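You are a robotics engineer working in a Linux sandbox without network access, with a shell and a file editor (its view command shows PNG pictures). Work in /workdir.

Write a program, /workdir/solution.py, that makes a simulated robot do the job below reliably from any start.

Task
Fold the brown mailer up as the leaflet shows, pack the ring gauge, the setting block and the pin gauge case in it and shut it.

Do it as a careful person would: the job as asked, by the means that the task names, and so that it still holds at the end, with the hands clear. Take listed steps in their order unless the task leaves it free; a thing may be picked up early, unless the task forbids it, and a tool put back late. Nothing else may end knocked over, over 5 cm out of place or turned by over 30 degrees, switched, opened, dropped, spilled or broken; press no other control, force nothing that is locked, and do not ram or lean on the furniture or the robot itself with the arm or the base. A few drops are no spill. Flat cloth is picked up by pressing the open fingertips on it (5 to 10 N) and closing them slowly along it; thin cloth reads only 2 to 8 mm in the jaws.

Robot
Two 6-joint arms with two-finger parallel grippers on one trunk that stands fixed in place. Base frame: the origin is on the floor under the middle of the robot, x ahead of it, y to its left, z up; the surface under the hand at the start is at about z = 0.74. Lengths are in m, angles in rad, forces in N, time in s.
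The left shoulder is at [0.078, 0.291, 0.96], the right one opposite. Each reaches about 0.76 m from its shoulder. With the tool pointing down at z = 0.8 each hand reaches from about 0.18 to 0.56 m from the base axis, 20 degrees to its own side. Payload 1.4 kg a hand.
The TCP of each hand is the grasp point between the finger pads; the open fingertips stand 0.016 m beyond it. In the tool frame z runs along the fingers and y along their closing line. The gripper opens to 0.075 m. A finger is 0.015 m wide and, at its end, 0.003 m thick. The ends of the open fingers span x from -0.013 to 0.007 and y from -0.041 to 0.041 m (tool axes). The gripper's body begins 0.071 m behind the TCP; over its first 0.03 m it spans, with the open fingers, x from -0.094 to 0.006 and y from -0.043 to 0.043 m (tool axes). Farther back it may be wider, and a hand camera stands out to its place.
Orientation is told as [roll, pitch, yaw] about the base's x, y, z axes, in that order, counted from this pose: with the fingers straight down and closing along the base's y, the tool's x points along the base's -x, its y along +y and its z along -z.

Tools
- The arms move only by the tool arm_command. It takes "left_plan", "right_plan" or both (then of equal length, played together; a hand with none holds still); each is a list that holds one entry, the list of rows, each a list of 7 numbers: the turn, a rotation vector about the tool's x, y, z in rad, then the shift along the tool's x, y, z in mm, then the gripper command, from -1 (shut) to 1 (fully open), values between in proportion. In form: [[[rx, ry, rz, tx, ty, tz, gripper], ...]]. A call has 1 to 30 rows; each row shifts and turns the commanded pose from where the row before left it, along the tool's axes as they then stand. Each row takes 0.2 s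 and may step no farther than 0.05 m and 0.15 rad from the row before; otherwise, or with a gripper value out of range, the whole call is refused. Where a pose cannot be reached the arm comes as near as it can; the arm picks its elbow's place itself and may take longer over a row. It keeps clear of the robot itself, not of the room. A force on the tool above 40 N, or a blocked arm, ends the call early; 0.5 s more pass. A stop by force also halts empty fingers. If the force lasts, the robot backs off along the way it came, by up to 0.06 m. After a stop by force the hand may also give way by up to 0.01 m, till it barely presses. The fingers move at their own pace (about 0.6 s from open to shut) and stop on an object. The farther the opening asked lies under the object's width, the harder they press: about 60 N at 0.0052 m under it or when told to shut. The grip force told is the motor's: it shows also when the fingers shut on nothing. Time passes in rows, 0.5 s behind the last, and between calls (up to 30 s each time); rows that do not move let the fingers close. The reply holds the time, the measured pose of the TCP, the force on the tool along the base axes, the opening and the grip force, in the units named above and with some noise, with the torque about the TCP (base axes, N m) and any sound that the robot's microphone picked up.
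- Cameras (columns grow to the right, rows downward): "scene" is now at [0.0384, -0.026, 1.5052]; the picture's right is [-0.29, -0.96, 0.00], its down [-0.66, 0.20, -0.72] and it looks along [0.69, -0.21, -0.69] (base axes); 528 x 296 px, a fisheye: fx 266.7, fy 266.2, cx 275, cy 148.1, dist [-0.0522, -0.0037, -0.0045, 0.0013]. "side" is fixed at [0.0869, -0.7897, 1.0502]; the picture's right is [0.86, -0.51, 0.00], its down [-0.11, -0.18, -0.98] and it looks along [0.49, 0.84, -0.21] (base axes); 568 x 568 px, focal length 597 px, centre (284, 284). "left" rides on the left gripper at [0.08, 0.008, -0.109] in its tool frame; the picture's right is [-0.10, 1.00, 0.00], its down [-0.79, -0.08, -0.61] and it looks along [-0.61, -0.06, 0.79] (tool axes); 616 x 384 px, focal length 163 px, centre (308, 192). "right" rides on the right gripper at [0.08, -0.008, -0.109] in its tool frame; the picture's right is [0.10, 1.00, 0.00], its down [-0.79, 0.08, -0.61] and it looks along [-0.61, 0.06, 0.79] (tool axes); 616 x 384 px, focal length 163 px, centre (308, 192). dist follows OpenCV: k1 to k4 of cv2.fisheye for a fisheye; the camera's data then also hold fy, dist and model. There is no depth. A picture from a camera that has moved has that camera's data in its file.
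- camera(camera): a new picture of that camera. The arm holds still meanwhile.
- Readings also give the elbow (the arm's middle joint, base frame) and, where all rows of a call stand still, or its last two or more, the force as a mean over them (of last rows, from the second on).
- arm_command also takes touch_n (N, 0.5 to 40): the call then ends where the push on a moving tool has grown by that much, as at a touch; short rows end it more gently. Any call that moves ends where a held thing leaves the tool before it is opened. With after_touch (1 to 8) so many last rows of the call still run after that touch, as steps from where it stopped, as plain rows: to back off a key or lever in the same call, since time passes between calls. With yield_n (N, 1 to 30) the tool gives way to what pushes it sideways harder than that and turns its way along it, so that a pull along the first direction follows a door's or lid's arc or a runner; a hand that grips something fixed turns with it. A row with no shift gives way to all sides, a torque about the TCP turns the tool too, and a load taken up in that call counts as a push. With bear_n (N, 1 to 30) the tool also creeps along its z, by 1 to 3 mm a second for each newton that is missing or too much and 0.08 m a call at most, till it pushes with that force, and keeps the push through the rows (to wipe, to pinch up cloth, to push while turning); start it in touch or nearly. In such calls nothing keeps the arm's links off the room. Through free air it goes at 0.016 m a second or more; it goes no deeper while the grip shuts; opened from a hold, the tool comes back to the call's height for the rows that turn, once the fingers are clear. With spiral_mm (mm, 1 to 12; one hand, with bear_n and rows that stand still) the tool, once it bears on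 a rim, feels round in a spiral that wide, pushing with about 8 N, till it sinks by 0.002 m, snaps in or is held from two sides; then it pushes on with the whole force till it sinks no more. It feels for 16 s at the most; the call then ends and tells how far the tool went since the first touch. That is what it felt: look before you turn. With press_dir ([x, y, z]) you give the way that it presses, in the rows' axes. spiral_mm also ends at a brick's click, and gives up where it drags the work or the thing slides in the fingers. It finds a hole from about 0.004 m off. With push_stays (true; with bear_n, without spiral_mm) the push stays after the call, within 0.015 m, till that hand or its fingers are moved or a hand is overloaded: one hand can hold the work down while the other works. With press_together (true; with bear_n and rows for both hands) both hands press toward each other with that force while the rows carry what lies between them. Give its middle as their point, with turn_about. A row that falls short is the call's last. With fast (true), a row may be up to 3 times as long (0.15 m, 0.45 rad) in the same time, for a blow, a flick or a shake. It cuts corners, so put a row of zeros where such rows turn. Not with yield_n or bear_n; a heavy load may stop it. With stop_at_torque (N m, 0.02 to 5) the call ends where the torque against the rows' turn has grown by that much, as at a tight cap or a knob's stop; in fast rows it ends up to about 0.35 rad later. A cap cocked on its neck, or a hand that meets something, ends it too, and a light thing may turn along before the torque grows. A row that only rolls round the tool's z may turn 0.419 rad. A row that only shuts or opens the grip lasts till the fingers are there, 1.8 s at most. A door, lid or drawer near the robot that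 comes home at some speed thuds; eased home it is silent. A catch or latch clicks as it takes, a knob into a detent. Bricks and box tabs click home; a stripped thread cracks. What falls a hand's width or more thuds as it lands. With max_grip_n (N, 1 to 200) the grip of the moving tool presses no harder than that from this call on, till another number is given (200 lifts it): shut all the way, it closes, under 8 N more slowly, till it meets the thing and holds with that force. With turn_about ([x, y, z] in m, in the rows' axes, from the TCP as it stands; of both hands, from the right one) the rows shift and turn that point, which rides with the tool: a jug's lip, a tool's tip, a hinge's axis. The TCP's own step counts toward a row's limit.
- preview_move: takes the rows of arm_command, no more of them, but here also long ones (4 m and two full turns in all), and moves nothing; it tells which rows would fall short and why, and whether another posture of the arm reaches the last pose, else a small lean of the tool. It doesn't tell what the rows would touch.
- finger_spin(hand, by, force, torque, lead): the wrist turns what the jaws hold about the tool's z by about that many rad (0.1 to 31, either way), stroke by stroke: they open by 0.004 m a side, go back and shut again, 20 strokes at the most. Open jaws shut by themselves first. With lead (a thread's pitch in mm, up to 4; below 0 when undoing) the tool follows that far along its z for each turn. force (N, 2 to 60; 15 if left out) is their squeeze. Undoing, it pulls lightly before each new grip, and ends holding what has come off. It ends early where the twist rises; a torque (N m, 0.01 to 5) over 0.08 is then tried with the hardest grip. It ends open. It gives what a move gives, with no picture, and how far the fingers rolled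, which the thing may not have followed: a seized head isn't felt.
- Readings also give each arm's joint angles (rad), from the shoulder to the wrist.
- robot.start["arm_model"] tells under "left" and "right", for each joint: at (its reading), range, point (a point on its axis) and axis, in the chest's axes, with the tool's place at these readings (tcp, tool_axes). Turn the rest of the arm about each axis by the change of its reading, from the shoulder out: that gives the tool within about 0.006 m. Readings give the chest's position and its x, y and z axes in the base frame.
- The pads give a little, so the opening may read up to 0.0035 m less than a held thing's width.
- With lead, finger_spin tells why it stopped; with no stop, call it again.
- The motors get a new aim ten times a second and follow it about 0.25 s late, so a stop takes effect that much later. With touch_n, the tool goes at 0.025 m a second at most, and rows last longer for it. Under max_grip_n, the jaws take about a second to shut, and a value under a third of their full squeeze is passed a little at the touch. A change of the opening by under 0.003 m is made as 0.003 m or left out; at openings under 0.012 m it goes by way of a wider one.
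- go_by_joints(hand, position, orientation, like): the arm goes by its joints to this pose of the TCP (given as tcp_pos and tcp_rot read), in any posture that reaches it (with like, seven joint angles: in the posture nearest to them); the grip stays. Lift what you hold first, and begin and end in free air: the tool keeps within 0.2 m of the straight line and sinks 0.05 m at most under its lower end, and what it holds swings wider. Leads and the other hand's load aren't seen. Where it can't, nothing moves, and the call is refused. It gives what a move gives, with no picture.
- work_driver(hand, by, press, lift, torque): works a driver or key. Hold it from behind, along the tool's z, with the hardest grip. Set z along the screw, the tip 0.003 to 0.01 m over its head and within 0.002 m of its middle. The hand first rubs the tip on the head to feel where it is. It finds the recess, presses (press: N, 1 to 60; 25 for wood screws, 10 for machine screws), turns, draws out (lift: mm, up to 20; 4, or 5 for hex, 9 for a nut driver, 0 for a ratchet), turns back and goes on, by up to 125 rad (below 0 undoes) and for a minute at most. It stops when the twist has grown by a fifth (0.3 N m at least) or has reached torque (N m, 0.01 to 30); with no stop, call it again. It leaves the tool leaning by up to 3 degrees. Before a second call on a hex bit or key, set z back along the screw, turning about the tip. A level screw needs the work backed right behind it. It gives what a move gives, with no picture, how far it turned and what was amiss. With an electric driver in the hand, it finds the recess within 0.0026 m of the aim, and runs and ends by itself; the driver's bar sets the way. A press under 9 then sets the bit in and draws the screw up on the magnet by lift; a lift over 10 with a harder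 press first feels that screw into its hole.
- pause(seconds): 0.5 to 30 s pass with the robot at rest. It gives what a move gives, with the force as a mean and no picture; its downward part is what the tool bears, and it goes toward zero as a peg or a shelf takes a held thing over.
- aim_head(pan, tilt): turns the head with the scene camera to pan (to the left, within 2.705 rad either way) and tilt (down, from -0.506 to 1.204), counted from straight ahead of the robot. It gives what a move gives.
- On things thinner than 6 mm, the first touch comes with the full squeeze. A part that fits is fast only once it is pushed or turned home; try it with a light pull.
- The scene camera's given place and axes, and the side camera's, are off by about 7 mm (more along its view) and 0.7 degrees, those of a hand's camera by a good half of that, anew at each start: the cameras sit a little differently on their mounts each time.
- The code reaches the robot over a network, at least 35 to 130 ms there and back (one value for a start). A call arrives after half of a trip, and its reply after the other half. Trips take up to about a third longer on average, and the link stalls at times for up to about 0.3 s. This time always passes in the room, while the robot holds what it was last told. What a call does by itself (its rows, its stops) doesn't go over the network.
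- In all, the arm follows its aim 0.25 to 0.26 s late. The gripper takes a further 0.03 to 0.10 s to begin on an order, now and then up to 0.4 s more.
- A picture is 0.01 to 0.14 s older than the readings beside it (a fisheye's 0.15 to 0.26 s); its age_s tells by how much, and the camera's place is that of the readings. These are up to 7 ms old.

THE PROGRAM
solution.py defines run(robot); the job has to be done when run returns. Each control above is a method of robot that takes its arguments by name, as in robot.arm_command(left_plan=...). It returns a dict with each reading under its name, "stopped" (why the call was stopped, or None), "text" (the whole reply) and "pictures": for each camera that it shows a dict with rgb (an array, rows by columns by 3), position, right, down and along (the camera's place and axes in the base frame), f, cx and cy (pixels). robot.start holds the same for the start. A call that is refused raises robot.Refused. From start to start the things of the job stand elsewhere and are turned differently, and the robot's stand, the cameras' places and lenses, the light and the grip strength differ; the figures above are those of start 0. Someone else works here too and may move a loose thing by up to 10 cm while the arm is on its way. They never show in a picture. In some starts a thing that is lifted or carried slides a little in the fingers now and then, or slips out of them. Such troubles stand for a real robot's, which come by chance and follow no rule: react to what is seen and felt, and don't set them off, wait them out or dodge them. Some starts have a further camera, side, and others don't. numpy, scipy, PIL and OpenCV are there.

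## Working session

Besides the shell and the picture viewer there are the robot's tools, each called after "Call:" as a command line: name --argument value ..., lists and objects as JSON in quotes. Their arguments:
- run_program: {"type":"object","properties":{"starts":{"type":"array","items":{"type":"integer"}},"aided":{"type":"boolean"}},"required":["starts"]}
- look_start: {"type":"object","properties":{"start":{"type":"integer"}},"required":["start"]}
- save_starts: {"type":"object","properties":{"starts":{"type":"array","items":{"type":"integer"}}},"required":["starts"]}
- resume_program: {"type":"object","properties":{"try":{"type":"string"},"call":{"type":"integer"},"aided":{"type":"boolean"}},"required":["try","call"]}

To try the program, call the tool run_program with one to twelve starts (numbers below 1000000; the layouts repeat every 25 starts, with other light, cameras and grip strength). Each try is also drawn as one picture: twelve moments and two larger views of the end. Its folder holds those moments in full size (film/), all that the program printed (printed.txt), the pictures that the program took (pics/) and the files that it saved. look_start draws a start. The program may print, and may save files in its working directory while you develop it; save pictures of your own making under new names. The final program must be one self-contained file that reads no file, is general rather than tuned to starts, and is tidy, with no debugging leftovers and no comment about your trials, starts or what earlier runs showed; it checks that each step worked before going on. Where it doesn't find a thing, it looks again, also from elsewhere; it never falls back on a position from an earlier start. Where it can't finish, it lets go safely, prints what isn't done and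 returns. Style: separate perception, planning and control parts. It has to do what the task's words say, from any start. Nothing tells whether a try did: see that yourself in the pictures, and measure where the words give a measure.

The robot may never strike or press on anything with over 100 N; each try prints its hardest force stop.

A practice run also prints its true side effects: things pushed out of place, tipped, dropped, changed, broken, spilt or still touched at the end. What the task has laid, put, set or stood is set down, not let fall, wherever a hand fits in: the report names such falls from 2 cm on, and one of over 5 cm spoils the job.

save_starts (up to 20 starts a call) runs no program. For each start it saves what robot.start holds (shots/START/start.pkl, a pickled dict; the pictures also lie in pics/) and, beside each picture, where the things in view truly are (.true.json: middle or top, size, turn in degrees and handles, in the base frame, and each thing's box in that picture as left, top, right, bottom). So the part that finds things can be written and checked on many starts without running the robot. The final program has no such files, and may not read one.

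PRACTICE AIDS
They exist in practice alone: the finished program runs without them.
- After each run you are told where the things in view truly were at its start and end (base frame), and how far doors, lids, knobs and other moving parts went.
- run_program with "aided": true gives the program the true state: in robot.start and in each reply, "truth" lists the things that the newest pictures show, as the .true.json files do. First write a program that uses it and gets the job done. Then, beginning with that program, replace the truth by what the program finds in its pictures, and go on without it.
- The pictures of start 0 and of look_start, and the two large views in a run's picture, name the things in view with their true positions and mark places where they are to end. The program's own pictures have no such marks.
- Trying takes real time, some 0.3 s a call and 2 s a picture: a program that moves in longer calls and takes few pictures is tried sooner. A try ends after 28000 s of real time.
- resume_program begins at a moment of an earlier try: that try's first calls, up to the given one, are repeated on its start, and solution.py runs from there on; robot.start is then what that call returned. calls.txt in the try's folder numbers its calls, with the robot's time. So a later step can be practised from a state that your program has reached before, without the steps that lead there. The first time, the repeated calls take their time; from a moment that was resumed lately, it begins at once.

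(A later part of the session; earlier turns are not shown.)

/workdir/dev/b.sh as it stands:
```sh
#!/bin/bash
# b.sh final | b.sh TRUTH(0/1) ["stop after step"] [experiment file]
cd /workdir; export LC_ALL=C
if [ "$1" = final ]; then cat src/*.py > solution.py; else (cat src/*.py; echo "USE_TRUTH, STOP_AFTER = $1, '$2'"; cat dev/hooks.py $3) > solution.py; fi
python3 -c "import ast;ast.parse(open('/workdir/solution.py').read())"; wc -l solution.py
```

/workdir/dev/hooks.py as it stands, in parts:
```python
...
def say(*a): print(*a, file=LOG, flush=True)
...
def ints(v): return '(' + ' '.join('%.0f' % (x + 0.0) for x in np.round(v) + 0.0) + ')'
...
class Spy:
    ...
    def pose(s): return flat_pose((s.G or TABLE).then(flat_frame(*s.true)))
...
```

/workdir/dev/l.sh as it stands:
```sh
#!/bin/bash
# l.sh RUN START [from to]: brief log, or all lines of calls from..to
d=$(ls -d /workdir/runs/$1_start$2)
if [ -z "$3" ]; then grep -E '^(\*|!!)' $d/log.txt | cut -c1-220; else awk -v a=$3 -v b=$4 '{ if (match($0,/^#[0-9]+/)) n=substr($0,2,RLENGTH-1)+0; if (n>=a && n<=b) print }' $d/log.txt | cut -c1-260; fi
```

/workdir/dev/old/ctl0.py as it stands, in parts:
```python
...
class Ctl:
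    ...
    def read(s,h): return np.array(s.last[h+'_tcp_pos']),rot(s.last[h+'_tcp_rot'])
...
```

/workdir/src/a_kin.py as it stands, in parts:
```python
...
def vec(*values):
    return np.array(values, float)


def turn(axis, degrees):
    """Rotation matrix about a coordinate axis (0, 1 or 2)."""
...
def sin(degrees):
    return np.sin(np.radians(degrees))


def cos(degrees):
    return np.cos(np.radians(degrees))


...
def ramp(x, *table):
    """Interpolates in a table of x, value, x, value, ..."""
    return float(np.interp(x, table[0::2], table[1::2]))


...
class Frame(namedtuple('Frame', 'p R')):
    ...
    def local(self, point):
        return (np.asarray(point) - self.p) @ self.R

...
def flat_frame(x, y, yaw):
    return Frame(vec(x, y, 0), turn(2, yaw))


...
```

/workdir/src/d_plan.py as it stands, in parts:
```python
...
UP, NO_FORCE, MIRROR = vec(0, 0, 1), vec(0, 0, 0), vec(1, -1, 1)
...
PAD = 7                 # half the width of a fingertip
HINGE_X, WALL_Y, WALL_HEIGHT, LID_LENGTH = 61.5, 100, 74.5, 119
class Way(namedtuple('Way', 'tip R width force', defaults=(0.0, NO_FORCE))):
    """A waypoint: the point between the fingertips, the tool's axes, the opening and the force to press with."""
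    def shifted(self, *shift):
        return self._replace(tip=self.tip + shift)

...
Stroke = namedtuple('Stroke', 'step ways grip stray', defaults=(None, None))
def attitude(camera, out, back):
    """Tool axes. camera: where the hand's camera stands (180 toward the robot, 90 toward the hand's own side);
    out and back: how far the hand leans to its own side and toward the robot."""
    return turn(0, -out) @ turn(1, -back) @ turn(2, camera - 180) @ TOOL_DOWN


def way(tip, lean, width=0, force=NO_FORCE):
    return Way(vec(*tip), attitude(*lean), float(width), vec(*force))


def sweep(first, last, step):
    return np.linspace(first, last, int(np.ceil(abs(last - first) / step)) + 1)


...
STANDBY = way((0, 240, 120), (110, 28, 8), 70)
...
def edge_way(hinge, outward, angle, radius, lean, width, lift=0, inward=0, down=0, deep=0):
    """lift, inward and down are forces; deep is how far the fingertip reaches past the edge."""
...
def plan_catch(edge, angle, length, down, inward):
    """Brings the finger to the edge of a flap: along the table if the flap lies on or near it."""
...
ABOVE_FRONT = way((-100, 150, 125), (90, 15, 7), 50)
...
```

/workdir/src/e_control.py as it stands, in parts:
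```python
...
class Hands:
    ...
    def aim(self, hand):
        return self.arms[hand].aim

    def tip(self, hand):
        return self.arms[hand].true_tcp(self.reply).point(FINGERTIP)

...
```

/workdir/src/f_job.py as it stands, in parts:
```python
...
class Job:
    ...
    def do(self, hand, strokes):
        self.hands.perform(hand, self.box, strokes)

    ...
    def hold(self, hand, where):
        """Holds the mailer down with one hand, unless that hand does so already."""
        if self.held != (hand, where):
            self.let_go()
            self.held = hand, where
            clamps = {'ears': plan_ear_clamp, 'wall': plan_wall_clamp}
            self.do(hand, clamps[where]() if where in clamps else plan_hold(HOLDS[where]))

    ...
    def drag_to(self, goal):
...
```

```bash
cd /workdir; cat src/c_see3.py; cat dev/hooks.py; cat /tmp/x.py
```

```text
# ----------------------------------------------------------------------------------------------------------------
# Perception: the mailer's pose and folds
# ----------------------------------------------------------------------------------------------------------------

def branch(name):
    """A panel and all that hang on it."""
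    return [name] + [part for child in FLAT if PANELS[child].parent == name for part in branch(child)]


def card_evidence(tint, light):
    return 0.5 * np.clip(1 - 2 * tint.sum(-1) / TABLE_TINT.sum(), -1, 1)


def track_mailer(pictures, box, angles, loose):
    """Fits the box frame and the folds to pictures, beginning with what is expected. loose gives the range of each
    fold that may be far from its expected angle."""
    space = box.point(Solid.prism(rectangle(-170, 350, -290, 290), 0, 280).corners)
    windows = [Window(picture, space, 4 if picture.camera in SIDE else 1, card_evidence) for picture in pictures]
    angles = dict(angles)

    def parts(names, box, angles):
        frames = panel_frames(box, angles)
        return [(frames[name], PANELS[name].solid) for name in names]

    def fit_fold(name, tries):
        moving = branch(name)
        rest = [window.draw(parts([n for n in PANELS if n not in moving], box, angles)) for window in windows]

        def score(angle):
            placed = parts(moving, box, {**angles, name: angle})
            return sum(window.score(window.draw(placed, under)) for window, under in zip(windows, rest))
        angles[name] = climb(lambda angle: score(angle[0]), vec(max(tries, key=score)), [2], 2)[0]

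    def pose_score(pose):
        placed = parts(PANELS, flat_frame(*pose), angles)
        return windows[0].score(windows[0].draw(placed))
    for wide in (True, False):
        for name, (low, high) in loose.items():
            fit_fold(name, np.arange(low, high + 1, 3.0) if wide else [angles[name]])
        box = flat_frame(*climb(pose_score, flat_pose(box), vec(4, 4, 1.6) / (1 if wide else 2), 3))
    return box, angles


# ---- development hooks (never part of the final program) ----
import pickle, glob, os, sys, time, traceback
LOG = open('log.txt', 'w')
def say(*a): print(*a, file=LOG, flush=True)
TRUE = {'front wall': 'front', 'back wall': 'back', 'lid': 'lid', 'tuck flap': 'tuck'}
SHORT = {'front': 'F', 'back': 'B', 'lid': 'Lid', 'tuck': 'T'}
for _s in SIDE:
    for _t, _n, _k in [('front ear', 'front ear', 'fe'), ('back ear', 'back ear', 'be'), ('outer wall', 'outer', 'o'), ('wall top', 'ridge', 't'), ('inner wall', 'inner', 'i'), ('lid wing', 'wing', 'w')]:
        TRUE[f'{_s} {_t}'] = f'{_s} {_n}'; SHORT[f'{_s} {_n}'] = _s[0].upper() + _k
def things(tr): return tr['things'] if isinstance(tr, dict) else tr
def ints(v): return '(' + ' '.join('%.0f' % (x + 0.0) for x in np.round(v) + 0.0) + ')'
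def enc(v):
    if isinstance(v, tuple) and hasattr(v, '_fields'): return ('@', type(v).__name__, [enc(x) for x in v])
    if isinstance(v, dict): return {k: enc(x) for k, x in v.items()}
    if isinstance(v, (list, tuple)): return type(v)(enc(x) for x in v)
    return v
def dec(v):
    if isinstance(v, tuple) and len(v) == 3 and isinstance(v[0], str) and v[0] == '@': return globals()[v[1]](*[dec(x) for x in v[2]])
    if isinstance(v, dict): return {k: dec(x) for k, x in v.items()}
    if isinstance(v, (list, tuple)): return type(v)(dec(x) for x in v)
    return v
def fields(o, skip): return {k: enc(v) for k, v in o.__dict__.items() if k not in skip and not callable(v)}

class Spy:
    def __init__(s, robot):
        s.robot, s.start, s.Refused = robot, robot.start, robot.Refused
        s.n = 0; s.ang = {}; s.when = {}; s.true = None; s.items = {}; s.G = None; s.shown = {}; s.pics = []; s.job = None; s.z = (0, 0)
        s.see(robot.start)
    def pose(s): return flat_pose((s.G or TABLE).then(flat_frame(*s.true)))
    def item(s, name):
        t = s.items[name]; return (s.G or TABLE).then(Frame(to_table(t['centre']) - [0, 0, 8], turn(2, t['yaw'])))
    def see(s, r):
        if not r.get('truth'): return ''
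        T = {t['name']: t for t in things(r['truth'])}; out = []
        for n, k in TRUE.items():
            if 'brown mailer ' + n in T: s.ang[k] = T['brown mailer ' + n]['now']; s.when[k] = s.n
        s.items.update({n: T[n] for n in GAUGES if n in T})
        m = T.get('brown mailer'); now = {SHORT[k]: '%.0f' % (round(v) + 0.0) for k, v in s.ang.items()}
        if m:
            s.true = vec(m['centre'][0] * 1000, m['centre'][1] * 1000, (m['yaw'] + 180) % 180 - 90)
            now['box'] = ints(s.pose()) + ('' if m['tilt'] < 1 else 't%.0f' % m['tilt'])
        now.update({n.split()[0]: ints([*s.item(n).p, t['yaw'], t['tilt']]) for n, t in s.items.items()})
        out = ['%s=%s' % (k, v) for k, v in now.items() if s.shown.get(k, '0') != v]; s.shown = now
        return '   >> ' + ' '.join(out) if out else ''
    def __getattr__(s, name):
        def call(**k):
            try: r = getattr(s.robot, name)(**k)
            except s.Refused as e: say('!! refused', name, e); raise
            finally: s.n += 1
            news = s.see(r); s.last = r
            if name == 'arm_command':
                line = ''
                for h in SIDE:
                    if h + '_plan' in k:
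                        A = s.job.hands.arms[h]; box = s.job.box or TABLE; tip = A.true_tcp(r).point(FINGERTIP)
                        tilt = np.degrees(Rotation.from_matrix(box.R.T @ A.true_tcp(r).R @ A.aim.R.T @ box.R).as_rotvec())
                        line += ' | %s%d %s e%s F%s w%.0f' % (h[0], len(k[h + '_plan'][0]), ints(box.local(A.aim.tip)), ints((tip - A.aim.tip) @ box.R), ints(r[h + '_wrist_force']), 1000 * r[h + '_width']) + (' a' + ints(tilt) if np.abs(tilt).max() > 2.5 else '')
                say('#%d' % s.n + line + news)
                odd = [l for l in r['text'].split('\n') if l and not l.startswith(('time', 'left_', 'right_', 'chest', 'head pan', 'left joints', 'right joints', 'truth', 'stops so far'))]
                if odd or r['stopped']: say('!! #%d' % s.n, [o[:140] for o in odd])
            elif name == 'camera':
                if news: say('#%d pic %s' % (s.n, k['camera']) + news)
                s.pics.append(dict(n=s.n, cam=k['camera'], pic=r['pictures'][k['camera']], reply={a: b for a, b in {**s.job.hands.reply, **r}.items() if a != 'pictures'}))
            return r
        return call

class DevJob(Job):
    def __init__(s, robot):
        super().__init__(robot); robot.job = s; s.looks = []
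    def survey(s):
        super().survey(); spy = s.robot
        if spy.true is not None: spy.G = s.box.then(flat_frame(*spy.true).inverse())
        say('* blank', ints(flat_pose(s.box)), 'bench', ints(s.bench), 'places', *[ints(flat_pose(p)) for p in s.places], 'offsets', *[ints(o) for o in s.calibration.offsets.values()])
    def look(s, expected=None, **k):
        spy = s.robot; before = dict(box=enc(s.box), angles=dict(s.angles), expected=expected, first=len(spy.pics), kw=k); t = time.time()
        result = super().look(expected, **k); line = '* look #%d %.0fs' % (spy.n, time.time() - t)
        if spy.true is not None:
            line += ' box %s err%s' % (ints(spy.pose()), ints(flat_pose(s.box) - spy.pose()))
            line += ''.join(' %s=%.0f/%s' % (SHORT[n], s.angles[n], '%.0f' % spy.ang.get(n, 0) + '?' * (spy.when.get(n, 0) < spy.n - 2)) for n in FLAT if n in (expected or {}) or abs(s.angles[n] - spy.ang.get(n, 0)) > 8)
            s.looks.append(dict(before, last=len(spy.pics), pose=spy.pose(), true=dict(spy.ang), fresh=[n for n in FLAT if spy.when.get(n, 0) >= spy.n - 2], n=spy.n, step=s.step_name, items={n: enc(spy.item(n)) for n in spy.items}))
            if USE_TRUTH: s.box = flat_frame(*spy.pose()); s.angles.update({n: a for n, a in spy.ang.items() if spy.when[n] >= spy.n - 2})
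        else: line += ' box %s' % ints(flat_pose(s.box)) + ''.join(' %s=%.0f' % (SHORT[n], s.angles[n]) for n in expected or {})
        say(line); return result
    def locate(s, name, *a, **k):
        result = super().locate(name, *a, **k); spy = s.robot
        if name in spy.items and name in s.gauges: say('* locate', name, ints(flat_pose(s.gauges[name])), 'err', ints((flat_pose(s.gauges[name]) - flat_pose(spy.item(name)) + [0, 0, 90]) % [1e9, 1e9, 180] * [0, 0, 1] - [0, 0, 90] + (s.gauges[name].p - spy.item(name).p) * [1, 1, 0]))
        return result
    def state(s):
        spy = s.robot
        return dict(job=fields(s, ('robot', 'calibration', 'hands', 'looks')), cal=fields(s.calibration, ('sights',)), hands=fields(s.hands, ('robot', 'reply', 'arms')),
                    arms={h: fields(A, ('calibration',)) for h, A in s.hands.arms.items()}, spy=fields(spy, ('robot', 'start', 'Refused', 'pics', 'job', 'last')),
                    time=s.hands.reply['time'], q=np.r_[s.hands.reply['left_joint angles'], s.hands.reply['right_joint angles']])
    def restore(s, st):
        s.__dict__.update(dec(st['job'])); s.calibration.__dict__.update(dec(st['cal'])); s.hands.__dict__.update(dec(st['hands'])); s.robot.__dict__.update(dec(st['spy']))
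        for h, A in s.hands.arms.items(): A.__dict__.update(dec(st['arms'][h]))

_print = print
def print(*a, **k):
    _print(*a, **k)
    if 'file' not in k: say('* PRINT', *a)

def run(robot):
    spy = Spy(robot); job = DevJob(spy); states = []; first = 0; t0 = time.time()
    if robot.start['time'] > 0:
        q = np.r_[robot.start['left_joint angles'], robot.start['right_joint angles']]
        for f in sorted(glob.glob('/workdir/runs/*/marks.pkl'))[::-1]:
            found = [st for st in pickle.load(open(f, 'rb')) if abs((st['time'] or robot.start['time']) - robot.start['time']) < 15 and np.abs(st['q'] - q).max() < 0.004]
            if found: job.restore(found[-1]); first = [n for n, _ in job.steps()].index(found[-1]['done']) + 1; say('* restored', f, first); break
        else: raise RuntimeError('no state')
    try:
        for name, step in [('experiment', lambda: experiment(job))] if 'experiment' in globals() else job.steps()[first:]:
            job.step_name = name; say('* == %s (resume at %d; %.0f s real)' % (name, spy.n, time.time() - t0))
            try: step()
            except (Trouble, robot.Refused) as trouble:
                print(f'Could not {name}: {trouble}'); job.picture('scene'); job.give_up() if hasattr(job, 'give_up') else job.recover(); return
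            states.append(dict(job.state(), done=name))
            if name == STOP_AFTER: break
        print('DONE')
    except Exception: say('* CRASH', traceback.format_exc()); raise
    finally:
        say('* end', spy.n, ' '.join('%s=%.0f' % (SHORT[k], v) for k, v in spy.ang.items()))
        pickle.dump(states, open('marks.pkl', 'wb'))
        pickle.dump(dict(pics=spy.pics, looks=job.looks, cal=fields(job.calibration, ('sights',))), open('looks.pkl', 'wb'))
def experiment(j):
    j.drag_to(j.places[1]); j.hold('right','base against the front'); spy=j.robot
    j.do('left',[Stroke(30,[ABOVE_FRONT])])
    for out in (0,12,25):
      for yaw in (-15,0,15):
        res=''
        for lean in (6,11):
          for inward in (4,6,9):
            def e(a,r=73,**k):
                R=turn(2,yaw)@attitude(90,out,lean+0.2*a); w=66; outward=vec(-1,0,0)
                radial,normal=outward*cos(a)+UP*sin(a),UP*cos(a)-outward*sin(a); mid=-R[:,1]*np.sign(R[:,1]@outward)
                return Way(vec(-HINGE_X,42,0)+r*radial+mid*w/2+UP*PAD*abs(R[2,0])-outward*0-vec(PAD*abs(R[0,0]),0,0),R,w,normal*k.get('lift',0)-radial*k.get('inward',0)-UP*k.get('down',0))
            st=plan_catch(e,0,73,0.6*inward,inward); st[0]=Stroke(30,st[0].ways[1:])
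            j.do('left',st); c=(j.hands.tip('left')-j.hands.aim('left').tip)[0]
            j.do('left',[Stroke(8,[e(a,inward=inward,lift=ramp(a,0,0,14,3.5)) for a in (0,5,10,15,15)])]); F=spy.ang['front']; err=j.hands.tip('left')-j.hands.aim('left').tip
            j.do('left',[Stroke(8,[e(8,inward=inward*0.6,lift=1),e(6,inward=1),e(6,82),e(6,82).shifted(0,0,15)])])
            res+=' | L%d i%d c%.0f F%.0f e%.0f'%(lean,inward,c,F,err[0])
            j.box=flat_frame(*spy.pose())
        say('* out',out,'yaw',yaw,res,ints(spy.pose()))
```

View /workdir/start0/pics/000_scene.png

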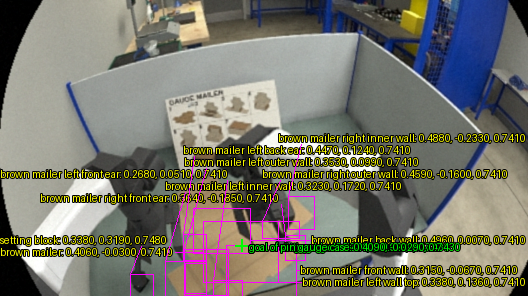

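```bash
cd /workdir; ls runs | tail -12; dev/l.sh 081 0; dev/l.sh 081 0 0 400 | sed -n 1,60p
```

```text
075_start5
075_start7
076_start0
076_start18
076_start2
077_start0
077_start18
077_start2
078_start0
079_start0
080_start0
081_start0
* restored /workdir/runs/077_start0/marks.pkl 3
* == experiment (resume at 142; 0 s real)
* look #145 1s box (380 -1 1) err(1 0 0)
* look #149 1s box (397 -1 1) err(5 1 0)
* look #151 2s box (400 0 0) err(3 0 1)
* look #154 2s box (400 0 0) err(4 0 0)
* out 0 yaw -15  | L6 i4 c6 F1 e21 | L6 i6 c7 F0 e24 | L6 i9 c8 F0 e42 | L11 i4 c6 F1 e21 | L11 i6 c6 F14 e6 | L11 i9 c7 F0 e37 (400 0 0)
!! #191 ['left hand out of reach, approached as far as the arm can: row 15 (row 15: the arm would meet the other arm; short by 0.006 m and 0.017 rad)']
* PRINT Could not experiment: a move fell short: out of reach
!! #194 ['left hand out of reach, approached as far as the arm can: row 8 (row 8: the arm would meet the other arm; short by 0.01 m and 0.0 rad)']
* CRASH Traceback (most recent call last):
* end 194 F=0 B=53 Lfe=0 Lbe=0 Lo=0 Lt=0 Li=-0 Rfe=1 Ro=0 Rt=0 Ri=0 Lw=22 Rbe=-1 Lid=0 T=0 Rw=-1
* restored /workdir/runs/077_start0/marks.pkl 3
* == experiment (resume at 142; 0 s real)
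#143 | r10 (-10 -188 57) e(1 3 1) F(0 0 -2) w64   >> Rt=0 Ri=0
#144 | r7 (0 -240 120) e(3 0 2) F(2 1 -1) w70
* look #145 1s box (380 -1 1) err(1 0 0)
#146 | l9 (20 135 10) e(-4 1 -4) F(0 0 1) w0 | r9 (20 -135 10) e(-1 2 -3) F(1 0 2) w0
#147 | l2 (20 135 5) e(-5 2 -1) F(-2 2 10) w0 | r2 (20 -135 5) e(-3 1 0) F(0 1 8) w0
#148 | l6 (46 135 5) e(4 0 -1) F(-7 1 5) w0 | r6 (41 -135 5) e(-2 -2 0) F(-5 -2 6) w0   >> box=(397 -1 1)
* look #149 1s box (397 -1 1) err(5 1 0)
#150 | l2 (37 136 5) e(0 0 0) F(-4 0 5) w0 | r2 (29 -133 5) e(-5 -1 0) F(-4 -1 7) w0   >> box=(400 -1 0)
#151 pic scene   >> box=(400 0 0)
* look #151 2s box (400 0 0) err(3 0 1)
#152 | l11 (32 136 95) e(-2 1 0) F(0 -1 -2) w0 | r11 (23 -135 95) e(-2 0 0) F(0 1 -2) w0
#153 | l6 (0 240 120) e(-1 1 -1) F(3 0 0) w70 | r6 (0 -240 120) e(-1 0 -1) F(2 0 0) w70
* look #154 2s box (400 0 0) err(4 0 0)
#155 | r13 (5 0 12) e(-4 2 -2) F(0 0 2) w0   >> B=53 Lid=0
#156 | r7 (5 0 7) e(-8 1 -3) F(4 -1 17) w0
#157 | l5 (-100 150 125) e(1 0 0) F(0 0 -1) w50
#158 | l6 (-113 34 11) e(-1 1 0) F(-2 4 2) w66
#159 | l14 (-105 34 3) e(6 -3 3) F(-5 1 4) w66
#160 | l5 (-102 34 24) e(21 -3 11) F(1 -2 -2) w66 a(-1 -5 1)   >> F=1
#161 | l7 (-113 34 28) e(-2 0 1) F(0 -1 -3) w66
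#162 | l1 (-113 34 11) e(1 -6 3) F(0 1 1) w66
#163 | l14 (-105 34 3) e(7 -5 3) F(-6 0 2) w66
#164 | l5 (-102 34 24) e(24 -3 11) F(0 1 0) w66 a(-1 -6 1)   >> F=0
#165 | l7 (-113 34 28) e(-2 1 0) F(0 0 -1) w66
#166 | l1 (-113 34 11) e(1 -4 0) F(-3 3 1) w66
#167 | l15 (-105 34 3) e(8 -6 3) F(-9 3 3) w66
#168 | l5 (-102 34 24) e(42 -8 21) F(2 -3 -1) w66 a(-2 -10 1)
#169 | l8 (-113 34 28) e(-2 1 0) F(0 1 -1) w66
#170 | l1 (-113 34 14) e(-1 -1 1) F(1 -1 1) w66
#171 | l14 (-105 34 6) e(6 0 3) F(-5 0 3) w66
#172 | l5 (-103 34 27) e(21 -4 15) F(2 -2 0) w66 a(-1 -5 1)   >> F=1
#173 | l7 (-114 34 31) e(-2 1 1) F(1 -1 -3) w66
#174 | l1 (-113 34 14) e(-1 -3 0) F(-1 2 1) w66
#175 | l14 (-105 34 6) e(7 -5 3) F(-7 2 4) w66
#176 | l5 (-103 34 27) e(6 -5 2) F(-2 -4 -5) w66   >> F=14
#177 | l7 (-114 34 31) e(-1 1 -1) F(0 0 -2) w66   >> F=0
#178 | l1 (-113 34 14) e(-1 -3 0) F(-1 1 2) w66
#179 | l15 (-105 34 6) e(7 -6 3) F(-10 2 4) w66
#180 | l5 (-103 34 27) e(38 -8 23) F(0 -1 0) w66 a(-2 -9 2)
#181 | l8 (-114 34 31) e(-1 2 1) F(0 0 -2) w66
* out 0 yaw -15  | L6 i4 c6 F1 e21 | L6 i6 c7 F0 e24 | L6 i9 c8 F0 e42 | L11 i4 c6 F1 e21 | L11 i6 c6 F14 e6 | L11 i9 c7 F0 e37 (400 0 0)
#182 | l3 (-110 42 11) e(-2 0 0) F(-2 2 0) w66
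#183 | l14 (-102 42 3) e(5 -3 2) F(-3 1 1) w66
#184 | l5 (-99 42 24) e(21 -3 11) F(1 -2 -1) w66 a(-1 -5 1)   >> F=1
#185 | l7 (-110 42 28) e(-1 1 -1) F(0 0 -1) w66
#186 | l1 (-110 42 11) e(1 -3 1) F(-2 0 2) w66
#187 | l14 (-102 42 3) e(6 -3 2) F(-6 2 3) w66
#188 | l5 (-99 42 24) e(6 -3 0) F(-2 -3 -4) w66   >> F=14
#189 | l7 (-110 42 28) e(-1 1 0) F(1 0 -2) w66   >> F=0
#190 | l1 (-110 42 11) e(2 -4 2) F(-2 1 2) w66
#191 | l15 (-102 42 3) e(7 -4 3) F(-8 2 4) w66
!! #191 ['left hand out of reach, approached as far as the arm can: row 15 (row 15: the arm would meet the other arm; short by 0.006 m and 0.017 rad)']
* PRINT Could not experiment: a move fell short: out of reach
#193 | l2 (-95 38 6) e(4 0 1) F(-8 0 7) w75
#194 | l10 (-100 39 120) e(24 -6 -36) F(2 -2 -3) w75 a(-2 -7 0)
!! #194 ['left hand out of reach, approached as far as the arm can: row 8 (row 8: the arm would meet the other arm; short by 0.01 m and 0.0 rad)']
* CRASH Traceback (most recent call last):
  File "solution.py", line 1836, in run
```

```bash
cd /workdir; dev/l.sh 080 0; dev/l.sh 080 0 0 400 | sed -n 10,40p; dev/l.sh 077 0 | head -30
```

```text
* restored /workdir/runs/077_start0/marks.pkl 3
* == experiment (resume at 142; 0 s real)
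* look #145 1s box (380 -1 1) err(1 0 0)
* look #149 1s box (399 -1 1) err(3 1 0)
* look #152 1s box (400 -1 1) err(4 1 0)
* out 5 lean 3 in 7 keep 0 F 1.1 (33 -4 13) rest 1.1 (400 -1 1)
* out 5 lean 3 in 11 keep 0 F 0.9 (53 -10 19) rest 0.9 (400 -1 1)
* out 5 lean 3 in 11 keep 3 F 1.2 (57 -14 21) rest 1.2 (400 -1 0)
* out 5 lean 8 in 7 keep 0 F 13.2 (6 3 -1) rest 0.1 (400 -1 0)
* out 5 lean 8 in 11 keep 0 F 0.2 (40 -5 14) rest 0.2 (402 0 0)
* out 5 lean 8 in 11 keep 3 F 0.0 (52 -9 23) rest 0.0 (403 0 -1)
* out 5 lean 14 in 7 keep 0 F 0.0 (27 -7 15) rest 0.0 (403 0 -1)
* out 5 lean 14 in 11 keep 0 F 14.1 (8 -3 2) rest 0.0 (404 0 -1)
* out 5 lean 14 in 11 keep 3 F 0.0 (47 -10 24) rest 0.0 (404 0 -1)
* out 22 lean 3 in 7 keep 0 F 0.0 (43 -15 23) rest 0.0 (404 0 -1)
* out 22 lean 3 in 11 keep 0 F 1.0 (65 -20 34) rest 1.0 (404 0 -1)
* out 22 lean 3 in 11 keep 3 F 0.9 (63 -17 31) rest 0.9 (405 0 -2)
* out 22 lean 8 in 7 keep 0 F 0.0 (36 -11 22) rest 0.0 (405 0 -2)
* out 22 lean 8 in 11 keep 0 F 0.5 (60 -15 35) rest 0.5 (407 0 -3)
* out 22 lean 8 in 11 keep 3 F 0.2 (59 -16 37) rest 0.2 (408 1 -3)
* out 22 lean 14 in 7 keep 0 F 0.0 (45 -14 31) rest 0.0 (408 1 -3)
* out 22 lean 14 in 11 keep 0 F 0.0 (55 -13 37) rest 0.0 (408 1 -3)
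* out 22 lean 14 in 11 keep 3 F 0.0 (63 -18 43) rest 0.0 (408 1 -3)
* PRINT DONE
* end 227 F=0 B=52 Lfe=0 Lbe=0 Lo=0 Lt=-0 Li=-0 Rfe=1 Ro=1 Rt=-0 Ri=0 Lw=22 Rbe=-1 Lid=0 T=0 Rw=-1
* look #149 1s box (399 -1 1) err(3 1 0)
#150 | l11 (20 139 95) e(-1 1 0) F(-1 0 -2) w0 | r11 (21 -136 96) e(1 -1 1) F(0 1 -2) w0   >> box=(400 -1 1)
#151 | l6 (0 240 120) e(-1 0 -2) F(2 0 0) w70 | r6 (0 -240 120) e(-1 1 -1) F(4 0 0) w70
* look #152 1s box (400 -1 1) err(4 1 0)
#153 | r13 (5 0 12) e(-3 1 -1) F(3 1 0) w0   >> B=53 Lid=0
#154 | r7 (5 0 7) e(-8 1 -3) F(2 -2 19) w0
#155 | l5 (-100 150 125) e(0 0 0) F(2 -1 0) w50
#156 | l6 (-123 45 10) e(-1 -2 0) F(-1 3 1) w40
#157 | l15 (-115 45 2) e(7 -3 2) F(-7 1 4) w40
#158 | l5 (-112 45 22) e(33 -5 13) F(1 0 0) w40 a(-1 -8 1)   >> F=1
#159 | l8 (-123 45 26) e(-1 1 0) F(0 0 -2) w40
* out 5 lean 3 in 7 keep 0 F 1.1 (33 -4 13) rest 1.1 (400 -1 1)
#160 | l1 (-123 45 10) e(1 -3 0) F(-2 2 2) w40
#161 | l15 (-115 45 2) e(8 -6 2) F(-10 1 4) w41   >> F=0
#162 | l5 (-112 45 22) e(53 -11 19) F(0 0 0) w40 a(-2 -12 2)   >> F=1
#163 | l8 (-123 45 26) e(-1 0 1) F(0 0 -2) w40
* out 5 lean 3 in 11 keep 0 F 0.9 (53 -10 19) rest 0.9 (400 -1 1)
#164 | l1 (-123 45 10) e(0 -3 0) F(0 0 1) w40
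#165 | l15 (-115 45 2) e(8 -4 2) F(-10 0 3) w41   >> F=0
#166 | l5 (-112 45 22) e(56 -14 21) F(0 -2 -1) w40 a(-3 -13 2)   >> F=1 box=(400 -1 0)
#167 | l8 (-123 45 26) e(-2 1 -1) F(1 0 -2) w40
* out 5 lean 3 in 11 keep 3 F 1.2 (57 -14 21) rest 1.2 (400 -1 0)
#168 | l1 (-123 45 11) e(-2 0 1) F(1 -1 2) w40
#169 | l15 (-115 45 3) e(6 3 2) F(-6 -1 4) w40   >> B=52
#170 | l5 (-112 45 23) e(6 3 -1) F(-3 -1 -4) w40   >> F=13
#171 | l8 (-123 45 27) e(-1 1 -1) F(0 0 -2) w40   >> F=0
* out 5 lean 8 in 7 keep 0 F 13.2 (6 3 -1) rest 0.1 (400 -1 0)
#172 | l1 (-123 45 11) e(0 -3 0) F(-1 1 0) w40
#173 | l15 (-115 45 3) e(8 -5 2) F(-11 1 4) w40   >> box=(401 -1 0)
#174 | l5 (-112 45 23) e(40 -5 14) F(0 0 -2) w40 a(-2 -9 2)   >> box=(402 0 0)
#175 | l8 (-123 45 27) e(-1 2 0) F(0 0 -2) w40
* == find the mailer (resume at 0; 0 s real)
* blank (398 -35 21) bench (248 736 -574 526) places (375 0 0) (403 0 0) (375 0 0) offsets (1 -2 3 -3 -1 -2) (-1 0 1 3 0 0)
* == clear the gauges out of the way (resume at 42; 61 s real)
* locate pin gauge case (608 -311 58) err (-2 2 0)
* locate ring gauge (524 312 0) err (-1 -3 12)
* locate setting block (337 314 136) err (0 -1 0)
* locate setting block (361 370 15) err (1 -1 1)
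* locate ring gauge (561 328 0) err (-3 0 10)
* look #78 1s box (398 -35 21) err(2 2 0)
* == raise the back wall (resume at 78; 103 s real)
* look #82 1s box (394 -28 17) err(3 1 0)
* look #84 1s box (386 -15 10) err(3 1 0)
* look #86 1s box (380 -3 4) err(4 0 0)
* look #88 1s box (378 -1 2) err(3 -2 0)
* look #91 1s box (378 -1 2) err(2 0 0)
* look #103 2s box (378 -1 2) err(2 -1 0) Lw=4/4
* look #113 3s box (378 -1 2) err(2 0 0) Lw=26/27
* look #116 1s box (379 -1 2) err(2 1 0)
* look #128 3s box (380 -2 1) err(3 2 -1) B=36/36 Lid=-1/2? Lw=25/31?
* look #131 1s box (380 -2 1) err(1 0 0)
* look #142 2s box (380 -1 1) err(-1 1 -1) B=55/60? Lid=-1/1?
* == raise the front wall (resume at 142; 241 s real)
* look #145 1s box (380 -1 1) err(3 0 0)
* look #149 1s box (398 0 1) err(4 1 -1)
* look #151 1s box (401 0 0) err(3 0 0)
* look #154 1s box (401 0 0) err(3 -1 0)
* PRINT Trying again: the finger slipped off the card
* look #168 2s box (400 0 0) err(4 0 0) F=2/0?
* PRINT Trying again: the finger slipped off the card
* look #182 2s box (400 -1 0) err(4 0 0) F=1/0?
```

```bash
cd /workdir; cat > /tmp/x.py <<'EOF'
def experiment(j):
    j.drag_to(j.places[1]); j.hold('right','base against the front'); spy=j.robot
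    j.do('left',[Stroke(30,[ABOVE_FRONT])])
    for lean,inward,out in ((8,7,5),(14,7,5),(20,7,5),(8,10,5),(14,10,20),(8,4,5)):
        def e(a,r=73,**k): return edge_way(vec(-HINGE_X,45,0),vec(-1,0,0),a,r,(90,out,lean+0.2*a),44,**k)
        st=plan_catch(e,0,73,0.6*inward,inward); st[0]=Stroke(30,st[0].ways[1:])
        j.do('left',st); res=''
        for a in (0,2,4,4,4,6,8,8,8,10,12,12,12):
            j.do('left',[Stroke(8,[e(a,inward=inward,lift=ramp(a,0,0,14,3))])])
            t=j.box.local(j.hands.tip('left'))-e(0).tip
            res+=' | %d F%.1f z%.1f x%.0f'%(a,spy.ang['front'],t[2],t[0])
            if t[0]>20: break
        j.do('left',[Stroke(8,[e(6,inward=1),e(6,82),e(6,82).shifted(0,0,15)])])
        j.box=flat_frame(*spy.pose())
        say('* L',lean,'in',inward,'out',out,res,'rest %.1f'%spy.ang['front'])
EOF
dev/b.sh 1 "" /tmp/x.py
```

```text
1861 solution.py
```

Call:
resume_program --try "077_start0" --call 142 --aided true

```text
start 0: the program ran to its end; ended at 342 s after 71 calls; force stops 0; side effects: mailer is still touched; picture: runs/082_start0/film.png
truly, at the start (base frame, m): brown mailer middle [0.406, -0.03, 0.741], turned -68.0 degrees; ring gauge middle [0.526, 0.323, 0.748], turned -11.0 degrees; brown mailer inside top [0.409, -0.029, 0.743], turned -68.0 degrees; setting block middle [0.338, 0.319, 0.748], turned -43.0 degrees; pin gauge case middle [0.623, -0.304, 0.748], turned 59.0 degrees; brown mailer front wall middle [0.315, -0.067, 0.741], turned to 0.0 degrees (shut 90.0, open 0.0); brown mailer right front ear middle [0.364, -0.185, 0.741], turned to -0.0 degrees (shut 90.0, open 0.0); brown mailer left inner wall middle [0.323, 0.172, 0.741], turned to 0.0 degrees (shut 90.0, open 0.0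); brown mailer left wall top middle [0.338, 0.136, 0.741], turned to 0.0 degrees (shut 90.0, open 0.0); brown mailer right outer wall middle [0.459, -0.16, 0.741], turned to -0.0 degrees (shut 90.0, open 0.0); brown mailer left front ear middle [0.268, 0.051, 0.741], turned to -0.0 degrees (shut 90.0, open 0.0); brown mailer left outer wall middle [0.353, 0.099, 0.741], turned to 0.0 degrees (shut 90.0, open 0.0); brown mailer right wall top middle [0.474, -0.197, 0.741], turned to 0.0 degrees (shut 90.0, open 0.0); brown mailer back wall middle [0.496, 0.007, 0.741], turned to -0.0 degrees (shut 90.0, open 0.0); brown mailer left back ear middle [0.447, 0.124, 0.741], turned to 0.0 degrees (shut 90.0, open 0.0); brown mailer right inner wall middle [0.488, -0.233, 0.741], turned to 0.0 degrees (shut 90.0, open 0.0)
truly, at the end (base frame, m): brown mailer middle [0.409, 0.004, 0.741], turned -89.0 degrees; ring gauge middle [0.565, 0.336, 0.748], turned -9.0 degrees; brown mailer inside top [0.413, 0.004, 0.743], turned -89.0 degrees; setting block middle [0.36, 0.375, 0.748], turned 15.0 degrees; pin gauge case middle [0.623, -0.304, 0.748], turned 59.0 degrees; brown mailer front wall middle [0.311, 0.002, 0.741], turned to 0.0 degrees (shut 90.0, open 0.0); brown mailer back wall middle [0.493, 0.005, 0.77], turned to 52.0 degrees (shut 90.0, open 0.0); brown mailer left front ear middle [0.31, 0.13, 0.742], turned to 0.1 degrees (shut 90.0, open 0.0); brown mailer right outer wall middle [0.411, -0.136, 0.742], turned to 0.1 degrees (shut 90.0, open 0.0); brown mailer right back ear middle [0.495, -0.122, 0.769], turned to -1.2 degrees (shut 90.0, open 0.0); brown mailer left outer wall middle [0.406, 0.144, 0.742], turned to 0.1 degrees (shut 90.0, open 0.0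); brown mailer right front ear middle [0.315, -0.125, 0.742], turned to 1.1 degrees (shut 90.0, open 0.0); brown mailer left back ear middle [0.49, 0.133, 0.769], turned to 0.0 degrees (shut 90.0, open 0.0); brown mailer lid middle [0.552, 0.007, 0.847], turned to 0.4 degrees (shut 90.0, open 0.0); brown mailer right wall top middle [0.412, -0.176, 0.742], turned to 0.0 degrees (shut 90.0, open 0.0); brown mailer left wall top middle [0.406, 0.184, 0.742], turned to 0.2 degrees (shut 90.0, open 0.0)
truly, parts that move: brown mailer front wall turns from 90 (shut) to 0 (open) degrees: 0 at the start, 0 to 10.6 on the way, 0 at the end; brown mailer right front ear turns from 90 (shut) to 0 (open) degrees: -0 at the start, -0 to 1.3 on the way, 1.1 at the end; brown mailer left inner wall turns from 90 (shut) to 0 (open) degrees: 0 at the start, -0.1 to 0 on the way, -0.1 at the end; brown mailer left wall top turns from 90 (shut) to 0 (open) degrees: 0 at the start, 0 to 0.2 on the way, 0.2 at the end; brown mailer right outer wall turns from 90 (shut) to 0 (open) degrees: -0 at the start, -0 to 0.2 on the way, 0.1 at the end; brown mailer left front ear turns from 90 (shut) to 0 (open) degrees: -0 at the start, -0 to 0.1 on the way, 0.1 at the end; brown mailer left outer wall turns from 90 (shut) to 0 (open) degrees: 0 at the start, 0 to 0.1 on the way, 0.1 at the end; brown mailer right wall top turns from 90 (shut) to 0 (open) degrees: 0 at the start, -0.8 to 0.1 on the way, 0 at the end
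DONE
```

```bash
cd /workdir; grep '^\* L' runs/082_start0/log.txt
```

```text
* L 8 in 7 out 5  | 0 F0.1 z2.6 x7 | 2 F0.1 z3.4 x7 | 4 F0.0 z18.1 x31 rest 0.0
* L 14 in 7 out 5  | 0 F0.0 z2.8 x7 | 2 F0.0 z3.5 x7 | 4 F0.0 z18.8 x26 rest 0.0
* L 20 in 7 out 5  | 0 F0.1 z3.2 x7 | 2 F0.1 z3.9 x7 | 4 F0.1 z18.7 x23 rest 0.1
* L 8 in 10 out 5  | 0 F0.0 z2.6 x7 | 2 F0.0 z3.0 x7 | 4 F3.6 z7.6 x7 | 4 F3.6 z7.6 x7 | 4 F3.6 z7.6 x7 | 6 F5.8 z10.7 x8 | 8 F7.5 z12.8 x8 | 8 F7.5 z12.7 x8 | 8 F7.5 z12.8 x8 | 10 F8.7 z14.7 x8 | 12 F10.2 z16.5 x9 | 12 F10.2 z16.5 x9 | 12 F10.2 z16.5 x9 rest 0.0
* L 14 in 10 out 20  | 0 F0.2 z2.1 x8 | 2 F0.2 z2.6 x8 | 4 F4.0 z7.4 x8 | 4 F4.0 z7.2 x8 | 4 F4.0 z7.2 x8 | 6 F5.8 z9.7 x8 | 8 F7.7 z12.2 x8 | 8 F7.7 z12.2 x8 | 8 F7.7 z12.2 x8 | 10 F10.6 z16.0 x9 | 12 F0.0 z41.1 x42 rest 0.0
* L 8 in 4 out 5  | 0 F0.0 z2.1 x6 | 2 F0.0 z2.6 x6 | 4 F0.0 z14.0 x17 | 4 F0.0 z13.8 x18 | 4 F0.0 z13.8 x18 | 6 F0.0 z18.0 x19 | 8 F0.0 z20.4 x21 rest 0.0
```

```bash
cd /workdir; cat > /tmp/x.py <<'EOF'
def experiment(j):
    j.drag_to(j.places[1]); j.hold('right','base against the front'); spy=j.robot
    j.do('left',[Stroke(30,[ABOVE_FRONT])])
    for out in (5,20):
      for lean in (2,9,18):
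        res=''
        for inward,down in ((6,10),(10,10),(6,16),(10,16)):
            def e(a,r=73,**k): return edge_way(vec(-HINGE_X,45,0),vec(-1,0,0),a,r,(90,out,lean+0.2*a),44,**k)
            b=e(0,79)
            j.do('left',[Stroke(30,[b.shifted(0,0,8)]),Stroke(5,[b,e(0,79,down=4)]+[e(0,79-6*k,down=4,inward=5*k) for k in sweep(0,1,0.2)]+[e(0,down=down,inward=inward)]*2)])
            z0=(j.box.local(j.hands.tip('left'))-e(0).tip)[2]
            j.do('left',[Stroke(5,[e(0,down=0,inward=inward)])])
            z1=(j.box.local(j.hands.tip('left'))-e(0).tip)[2]
            j.do('left',[Stroke(8,[e(a,inward=inward,lift=ramp(a,0,0,14,3)) for a in (2,5,9,13)])])
            res+=' | i%d d%d z%.1f %.1f F%.0f'%(inward,down,z0,z1,spy.ang['front'])
            j.do('left',[Stroke(8,[e(6,inward=1),e(6,82),e(6,82).shifted(0,0,15)])])
            j.box=flat_frame(*spy.pose())
        say('* L',lean,'out',out,res,ints(spy.pose()))
EOF
dev/b.sh 1 "" /tmp/x.py
```

```text
1864 solution.py
```

Call:
resume_program --try "077_start0" --call 142 --aided true

```text
start 0: the program ran to its end; ended at 474 s after 123 calls; force stops 1, the hardest at 40 N; side effects: none; picture: runs/083_start0/film.png
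truly, at the start (base frame, m): brown mailer middle [0.406, -0.03, 0.741], turned -68.0 degrees; ring gauge middle [0.526, 0.323, 0.748], turned -11.0 degrees; brown mailer inside top [0.409, -0.029, 0.743], turned -68.0 degrees; setting block middle [0.338, 0.319, 0.748], turned -43.0 degrees; pin gauge case middle [0.623, -0.304, 0.748], turned 59.0 degrees; brown mailer front wall middle [0.315, -0.067, 0.741], turned to 0.0 degrees (shut 90.0, open 0.0); brown mailer right front ear middle [0.364, -0.185, 0.741], turned to -0.0 degrees (shut 90.0, open 0.0); brown mailer left inner wall middle [0.323, 0.172, 0.741], turned to 0.0 degrees (shut 90.0, open 0.0); brown mailer left wall top middle [0.338, 0.136, 0.741], turned to 0.0 degrees (shut 90.0, open 0.0); brown mailer right outer wall middle [0.459, -0.16, 0.741], turned to -0.0 degrees (shut 90.0, open 0.0); brown mailer left front ear middle [0.268, 0.051, 0.741], turned to -0.0 degrees (shut 90.0, open 0.0); brown mailer left outer wall middle [0.353, 0.099, 0.741], turned to 0.0 degrees (shut 90.0, open 0.0); brown mailer right wall top middle [0.474, -0.197, 0.741], turned to 0.0 degrees (shut 90.0, open 0.0); brown mailer back wall middle [0.496, 0.007, 0.741], turned to -0.0 degrees (shut 90.0, open 0.0); brown mailer left back ear middle [0.447, 0.124, 0.741], turned to 0.0 degrees (shut 90.0, open 0.0); brown mailer right inner wall middle [0.488, -0.233, 0.741], turned to 0.0 degrees (shut 90.0, open 0.0)
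truly, at the end (base frame, m): brown mailer middle [0.411, 0.005, 0.741], turned -90.0 degrees; ring gauge middle [0.565, 0.336, 0.748], turned -9.0 degrees; brown mailer inside top [0.415, 0.005, 0.743], turned -90.0 degrees; setting block middle [0.36, 0.375, 0.748], turned 15.0 degrees; pin gauge case middle [0.623, -0.304, 0.748], turned 59.0 degrees; brown mailer right inner wall middle [0.41, -0.214, 0.742], turned to 0.4 degrees (shut 90.0, open 0.0); brown mailer left inner wall middle [0.411, 0.225, 0.742], turned to -0.1 degrees (shut 90.0, open 0.0); brown mailer right wall top middle [0.41, -0.174, 0.742], turned to 0.1 degrees (shut 90.0, open 0.0); brown mailer left wall top middle [0.411, 0.185, 0.742], turned to 0.1 degrees (shut 90.0, open 0.0); brown mailer right outer wall middle [0.41, -0.135, 0.742], turned to 0.0 degrees (shut 90.0, open 0.0); brown mailer left outer wall middle [0.411, 0.145, 0.742], turned to 0.1 degrees (shut 90.0, open 0.0); brown mailer right back ear middle [0.494, -0.122, 0.769], turned to -1.1 degrees (shut 90.0, open 0.0); brown mailer left back ear middle [0.494, 0.133, 0.769], turned to 0.0 degrees (shut 90.0, open 0.0); brown mailer left lid wing middle [0.545, 0.123, 0.853], turned to 22.4 degrees (shut 90.0, open 0.0); brown mailer right lid wing middle [0.554, -0.114, 0.847], turned to -1.1 degrees (shut 90.0, open 0.0); brown mailer right front ear middle [0.314, -0.122, 0.742], turned to 0.9 degrees (shut 90.0, open 0.0)
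truly, parts that move: brown mailer front wall turns from 90 (shut) to 0 (open) degrees: 0 at the start, 0 to 10.6 on the way, 0.1 at the end; brown mailer right front ear turns from 90 (shut) to 0 (open) degrees: -0 at the start, -0 to 1.3 on the way, 0.9 at the end; brown mailer left inner wall turns from 90 (shut) to 0 (open) degrees: 0 at the start, -0.1 to 0 on the way, -0.1 at the end; brown mailer left wall top turns from 90 (shut) to 0 (open) degrees: 0 at the start, 0 to 0.2 on the way, 0.1 at the end; brown mailer right outer wall turns from 90 (shut) to 0 (open) degrees: -0 at the start, -0 to -0 on the way, 0 at the end; brown mailer left front ear turns from 90 (shut) to 0 (open) degrees: -0 at the start, -0 to -0 on the way, 0 at the end; brown mailer left outer wall turns from 90 (shut) to 0 (open) degrees: 0 at the start, 0 to 0.2 on the way, 0.1 at the end; brown mailer right wall top turns from 90 (shut) to 0 (open) degrees: 0 at the start, -0.8 to 0.2 on the way, 0.1 at the end
Could not experiment: a move fell short: stopped in row 11 (left hand): the force on the tool passed its limit at 40 N (the readings are from after the stop); the commanded pose is now the measured one
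```

```bash
cd /workdir; grep '^\* L\|^!!' runs/083_start0/log.txt
```

```text
* L 2 out 5  | i6 d10 z1.4 2.3 F0 | i10 d10 z1.8 2.7 F11 | i6 d16 z1.4 2.4 F1 | i10 d16 z1.1 2.8 F1 (402 0 0)
* L 9 out 5  | i6 d10 z1.6 2.2 F0 | i10 d10 z1.8 2.3 F0 | i6 d16 z0.5 2.0 F0 | i10 d16 z1.1 2.6 F0 (402 0 0)
* L 18 out 5  | i6 d10 z1.9 3.0 F0 | i10 d10 z2.3 3.2 F0 | i6 d16 z0.6 4.0 F0 | i10 d16 z1.3 3.1 F0 (402 0 0)
* L 2 out 20  | i6 d10 z0.7 1.2 F0 | i10 d10 z0.6 1.7 F0 | i6 d16 z-0.0 1.7 F0 | i10 d16 z0.3 1.8 F0 (403 0 -1)
* L 9 out 20  | i6 d10 z0.1 1.0 F0 | i10 d10 z0.6 1.9 F0 | i6 d16 z-1.0 2.4 F0 | i10 d16 z0.2 1.4 F0 (403 1 -1)
!! #259 ['stopped in row 11 (left hand): the force on the tool passed its limit at 40 N (the readings are from after the stop); the commanded pose is ']
```

```bash
cd /workdir; for s in 0 2 18; do echo start $s; dev/l.sh 077 $s 0 400 | awk '/raise the back/{f=1} f' | grep -E '\| l(1[3-6]|[5-9]) \(20[0-9] 1[0-3][0-9] ' | head -12; done; dev/l.sh 077 0 92 112
```

```text
start 0
#95 | l5 (203 131 15) e(-2 0 -2) F(0 1 1) w69
#96 | l15 (203 123 7) e(-5 -9 2) F(2 7 4) w70
#97 | l7 (203 115 45) e(-5 -3 -7) F(4 4 -1) w70   >> Lw=21
#99 | l16 (203 127 93) e(-2 1 -3) F(2 0 -1) w69
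#105 | l5 (205 130 16) e(-2 0 -3) F(0 1 2) w69
#106 | l14 (205 122 8) e(-3 -8 3) F(-4 7 0) w70
#107 | l7 (205 114 40) e(-3 -4 -4) F(7 5 0) w70   >> Lw=23
#109 | l16 (205 126 89) e(-2 2 -2) F(0 0 -2) w69   >> Lw=27
#120 | l9 (200 122 7) e(-1 1 -2) F(3 1 0) w0   >> Lw=28
start 2
#106 | l5 (203 131 15) e(0 0 2) F(-3 1 2) w70
#107 | l15 (203 123 7) e(-3 -5 3) F(-4 7 4) w71
#108 | l7 (203 115 45) e(-3 1 -8) F(0 7 0) w71   >> Lw=19
#110 | l16 (203 127 93) e(-1 1 -2) F(-3 0 -3) w70   >> Lw=21
#121 | l9 (200 122 7) e(0 42 2) F(1 0 -1) w0   >> box=(379 5 0)
#133 | l9 (200 122 7) e(5 14 -2) F(-3 4 3) w0
start 18
#91 | l5 (203 131 15) e(-1 0 -1) F(1 0 1) w70
#92 | l15 (203 123 7) e(-4 -6 1) F(-1 7 2) w70   >> box=(240 0 -1)
#93 | l7 (203 115 45) e(-4 -3 -1) F(2 5 1) w70   >> Lw=28
#95 | l16 (203 127 93) e(1 0 0) F(2 -1 -2) w70   >> Lw=26
#106 | l9 (200 122 7) e(-2 2 -3) F(2 1 -2) w0   >> Lw=29
#92 | r15 (190 -5 13) e(-2 1 -3) F(-1 -2 2) w0
#93 | r5 (190 -5 8) e(-5 2 -3) F(-4 -6 15) w0
#94 | l12 (150 190 100) e(-2 2 0) F(-3 0 0) w69
#95 | l5 (203 131 15) e(-2 0 -2) F(0 1 1) w69
#96 | l15 (203 123 7) e(-5 -9 2) F(2 7 4) w70
#97 | l7 (203 115 45) e(-5 -3 -7) F(4 4 -1) w70   >> Lw=21
#98 | l9 (203 87 78) e(-20 -20 -17) F(5 -1 -1) w69   >> Lw=4
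#99 | l16 (203 127 93) e(-2 1 -3) F(2 0 -1) w69
#100 | l12 (0 240 120) e(-3 1 0) F(3 0 -1) w69
* look #103 2s box (378 -1 2) err(2 -1 0) Lw=4/4
#104 | l12 (150 190 100) e(-2 0 0) F(-5 0 -1) w69
#105 | l5 (205 130 16) e(-2 0 -3) F(0 1 2) w69
#106 | l14 (205 122 8) e(-3 -8 3) F(-4 7 0) w70
#107 | l7 (205 114 40) e(-3 -4 -4) F(7 5 0) w70   >> Lw=23
#108 | l9 (205 85 74) e(-12 -4 -19) F(3 2 -1) w70   >> Lw=58
#109 | l16 (205 126 89) e(-2 2 -2) F(0 0 -2) w69   >> Lw=27
#110 | l12 (0 240 120) e(-4 1 -2) F(4 0 0) w69
* look #113 3s box (378 -1 2) err(2 0 0) Lw=26/27
```

```bash
cd /workdir; cat > /tmp/x.py <<'EOF'
def experiment(j):
    j.drag_to(j.places[1]); j.hold('right','base against the front'); spy=j.robot
    def trial(hinge,outward,L,R,w,inward,down,read):
        def e(a,r=L,**k):
            radial,normal=outward*cos(a)+UP*sin(a),UP*cos(a)-outward*sin(a); mid=-R[:,1]*np.sign(R[:,1]@outward)
            low=R[:,0]*PAD*(-np.sign(R[2,0]))
            return Way(hinge+r*radial+mid*w/2-low*[1,1,1],R,w,normal*k.get('lift',0)-radial*k.get('inward',0)-UP*k.get('down',0))
        st=plan_catch(e,0,L,down,inward); st[0]=Stroke(30,st[0].ways[1:])
        j.do('left',st); c=j.box.R.T@(j.hands.tip('left')-j.hands.aim('left').tip)
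        j.do('left',[Stroke(8,[e(a,inward=inward,lift=ramp(a,0,0,14,2.5)) for a in (0,3,7,11)])]); F=read()
        j.do('left',[Stroke(8,[e(6,inward=1),e(6,L+9),e(6,L+9).shifted(0,0,15)])])
        j.box=flat_frame(*spy.pose())
        return ' c%.0f,%.1f F%.0f |'%(-c@outward,c[2],F)
    j.do('left',[Stroke(30,[ABOVE_FRONT])])
    for out,yaw,lean in ((22,-12,3),(22,-12,10),(22,12,3),(22,12,10),(35,-25,8),(35,15,8)):
        R=turn(2,yaw)@attitude(90,out,lean)
        say('* front out',out,'yaw',yaw,'lean',lean,*[trial(vec(-HINGE_X,50,0),vec(-1,0,0),73,R,44,i,5,lambda:spy.ang['front']) for i in (3,6,8)])
    j.do('left',[Stroke(30,[ABOVE_FRONT,STANDBY,way((0,240,80),(180,8,20),45)])])
    for back,yaw,lean in ((20,0,7),(20,12,7),(20,-12,7),(3,0,7),(20,0,0),(20,0,16)):
        R=turn(2,yaw)@attitude(180,lean,back)
        say('* side back',back,'yaw',yaw,'lean',lean,*[trial(vec(-12,179,0),vec(0,1,0),75,R,45,i,5,lambda:sum(spy.ang['left '+n] for n in ('outer','ridge','inner'))) for i in (3,6,8)])
EOF
dev/b.sh 1 "" /tmp/x.py
```

```text
1867 solution.py
```

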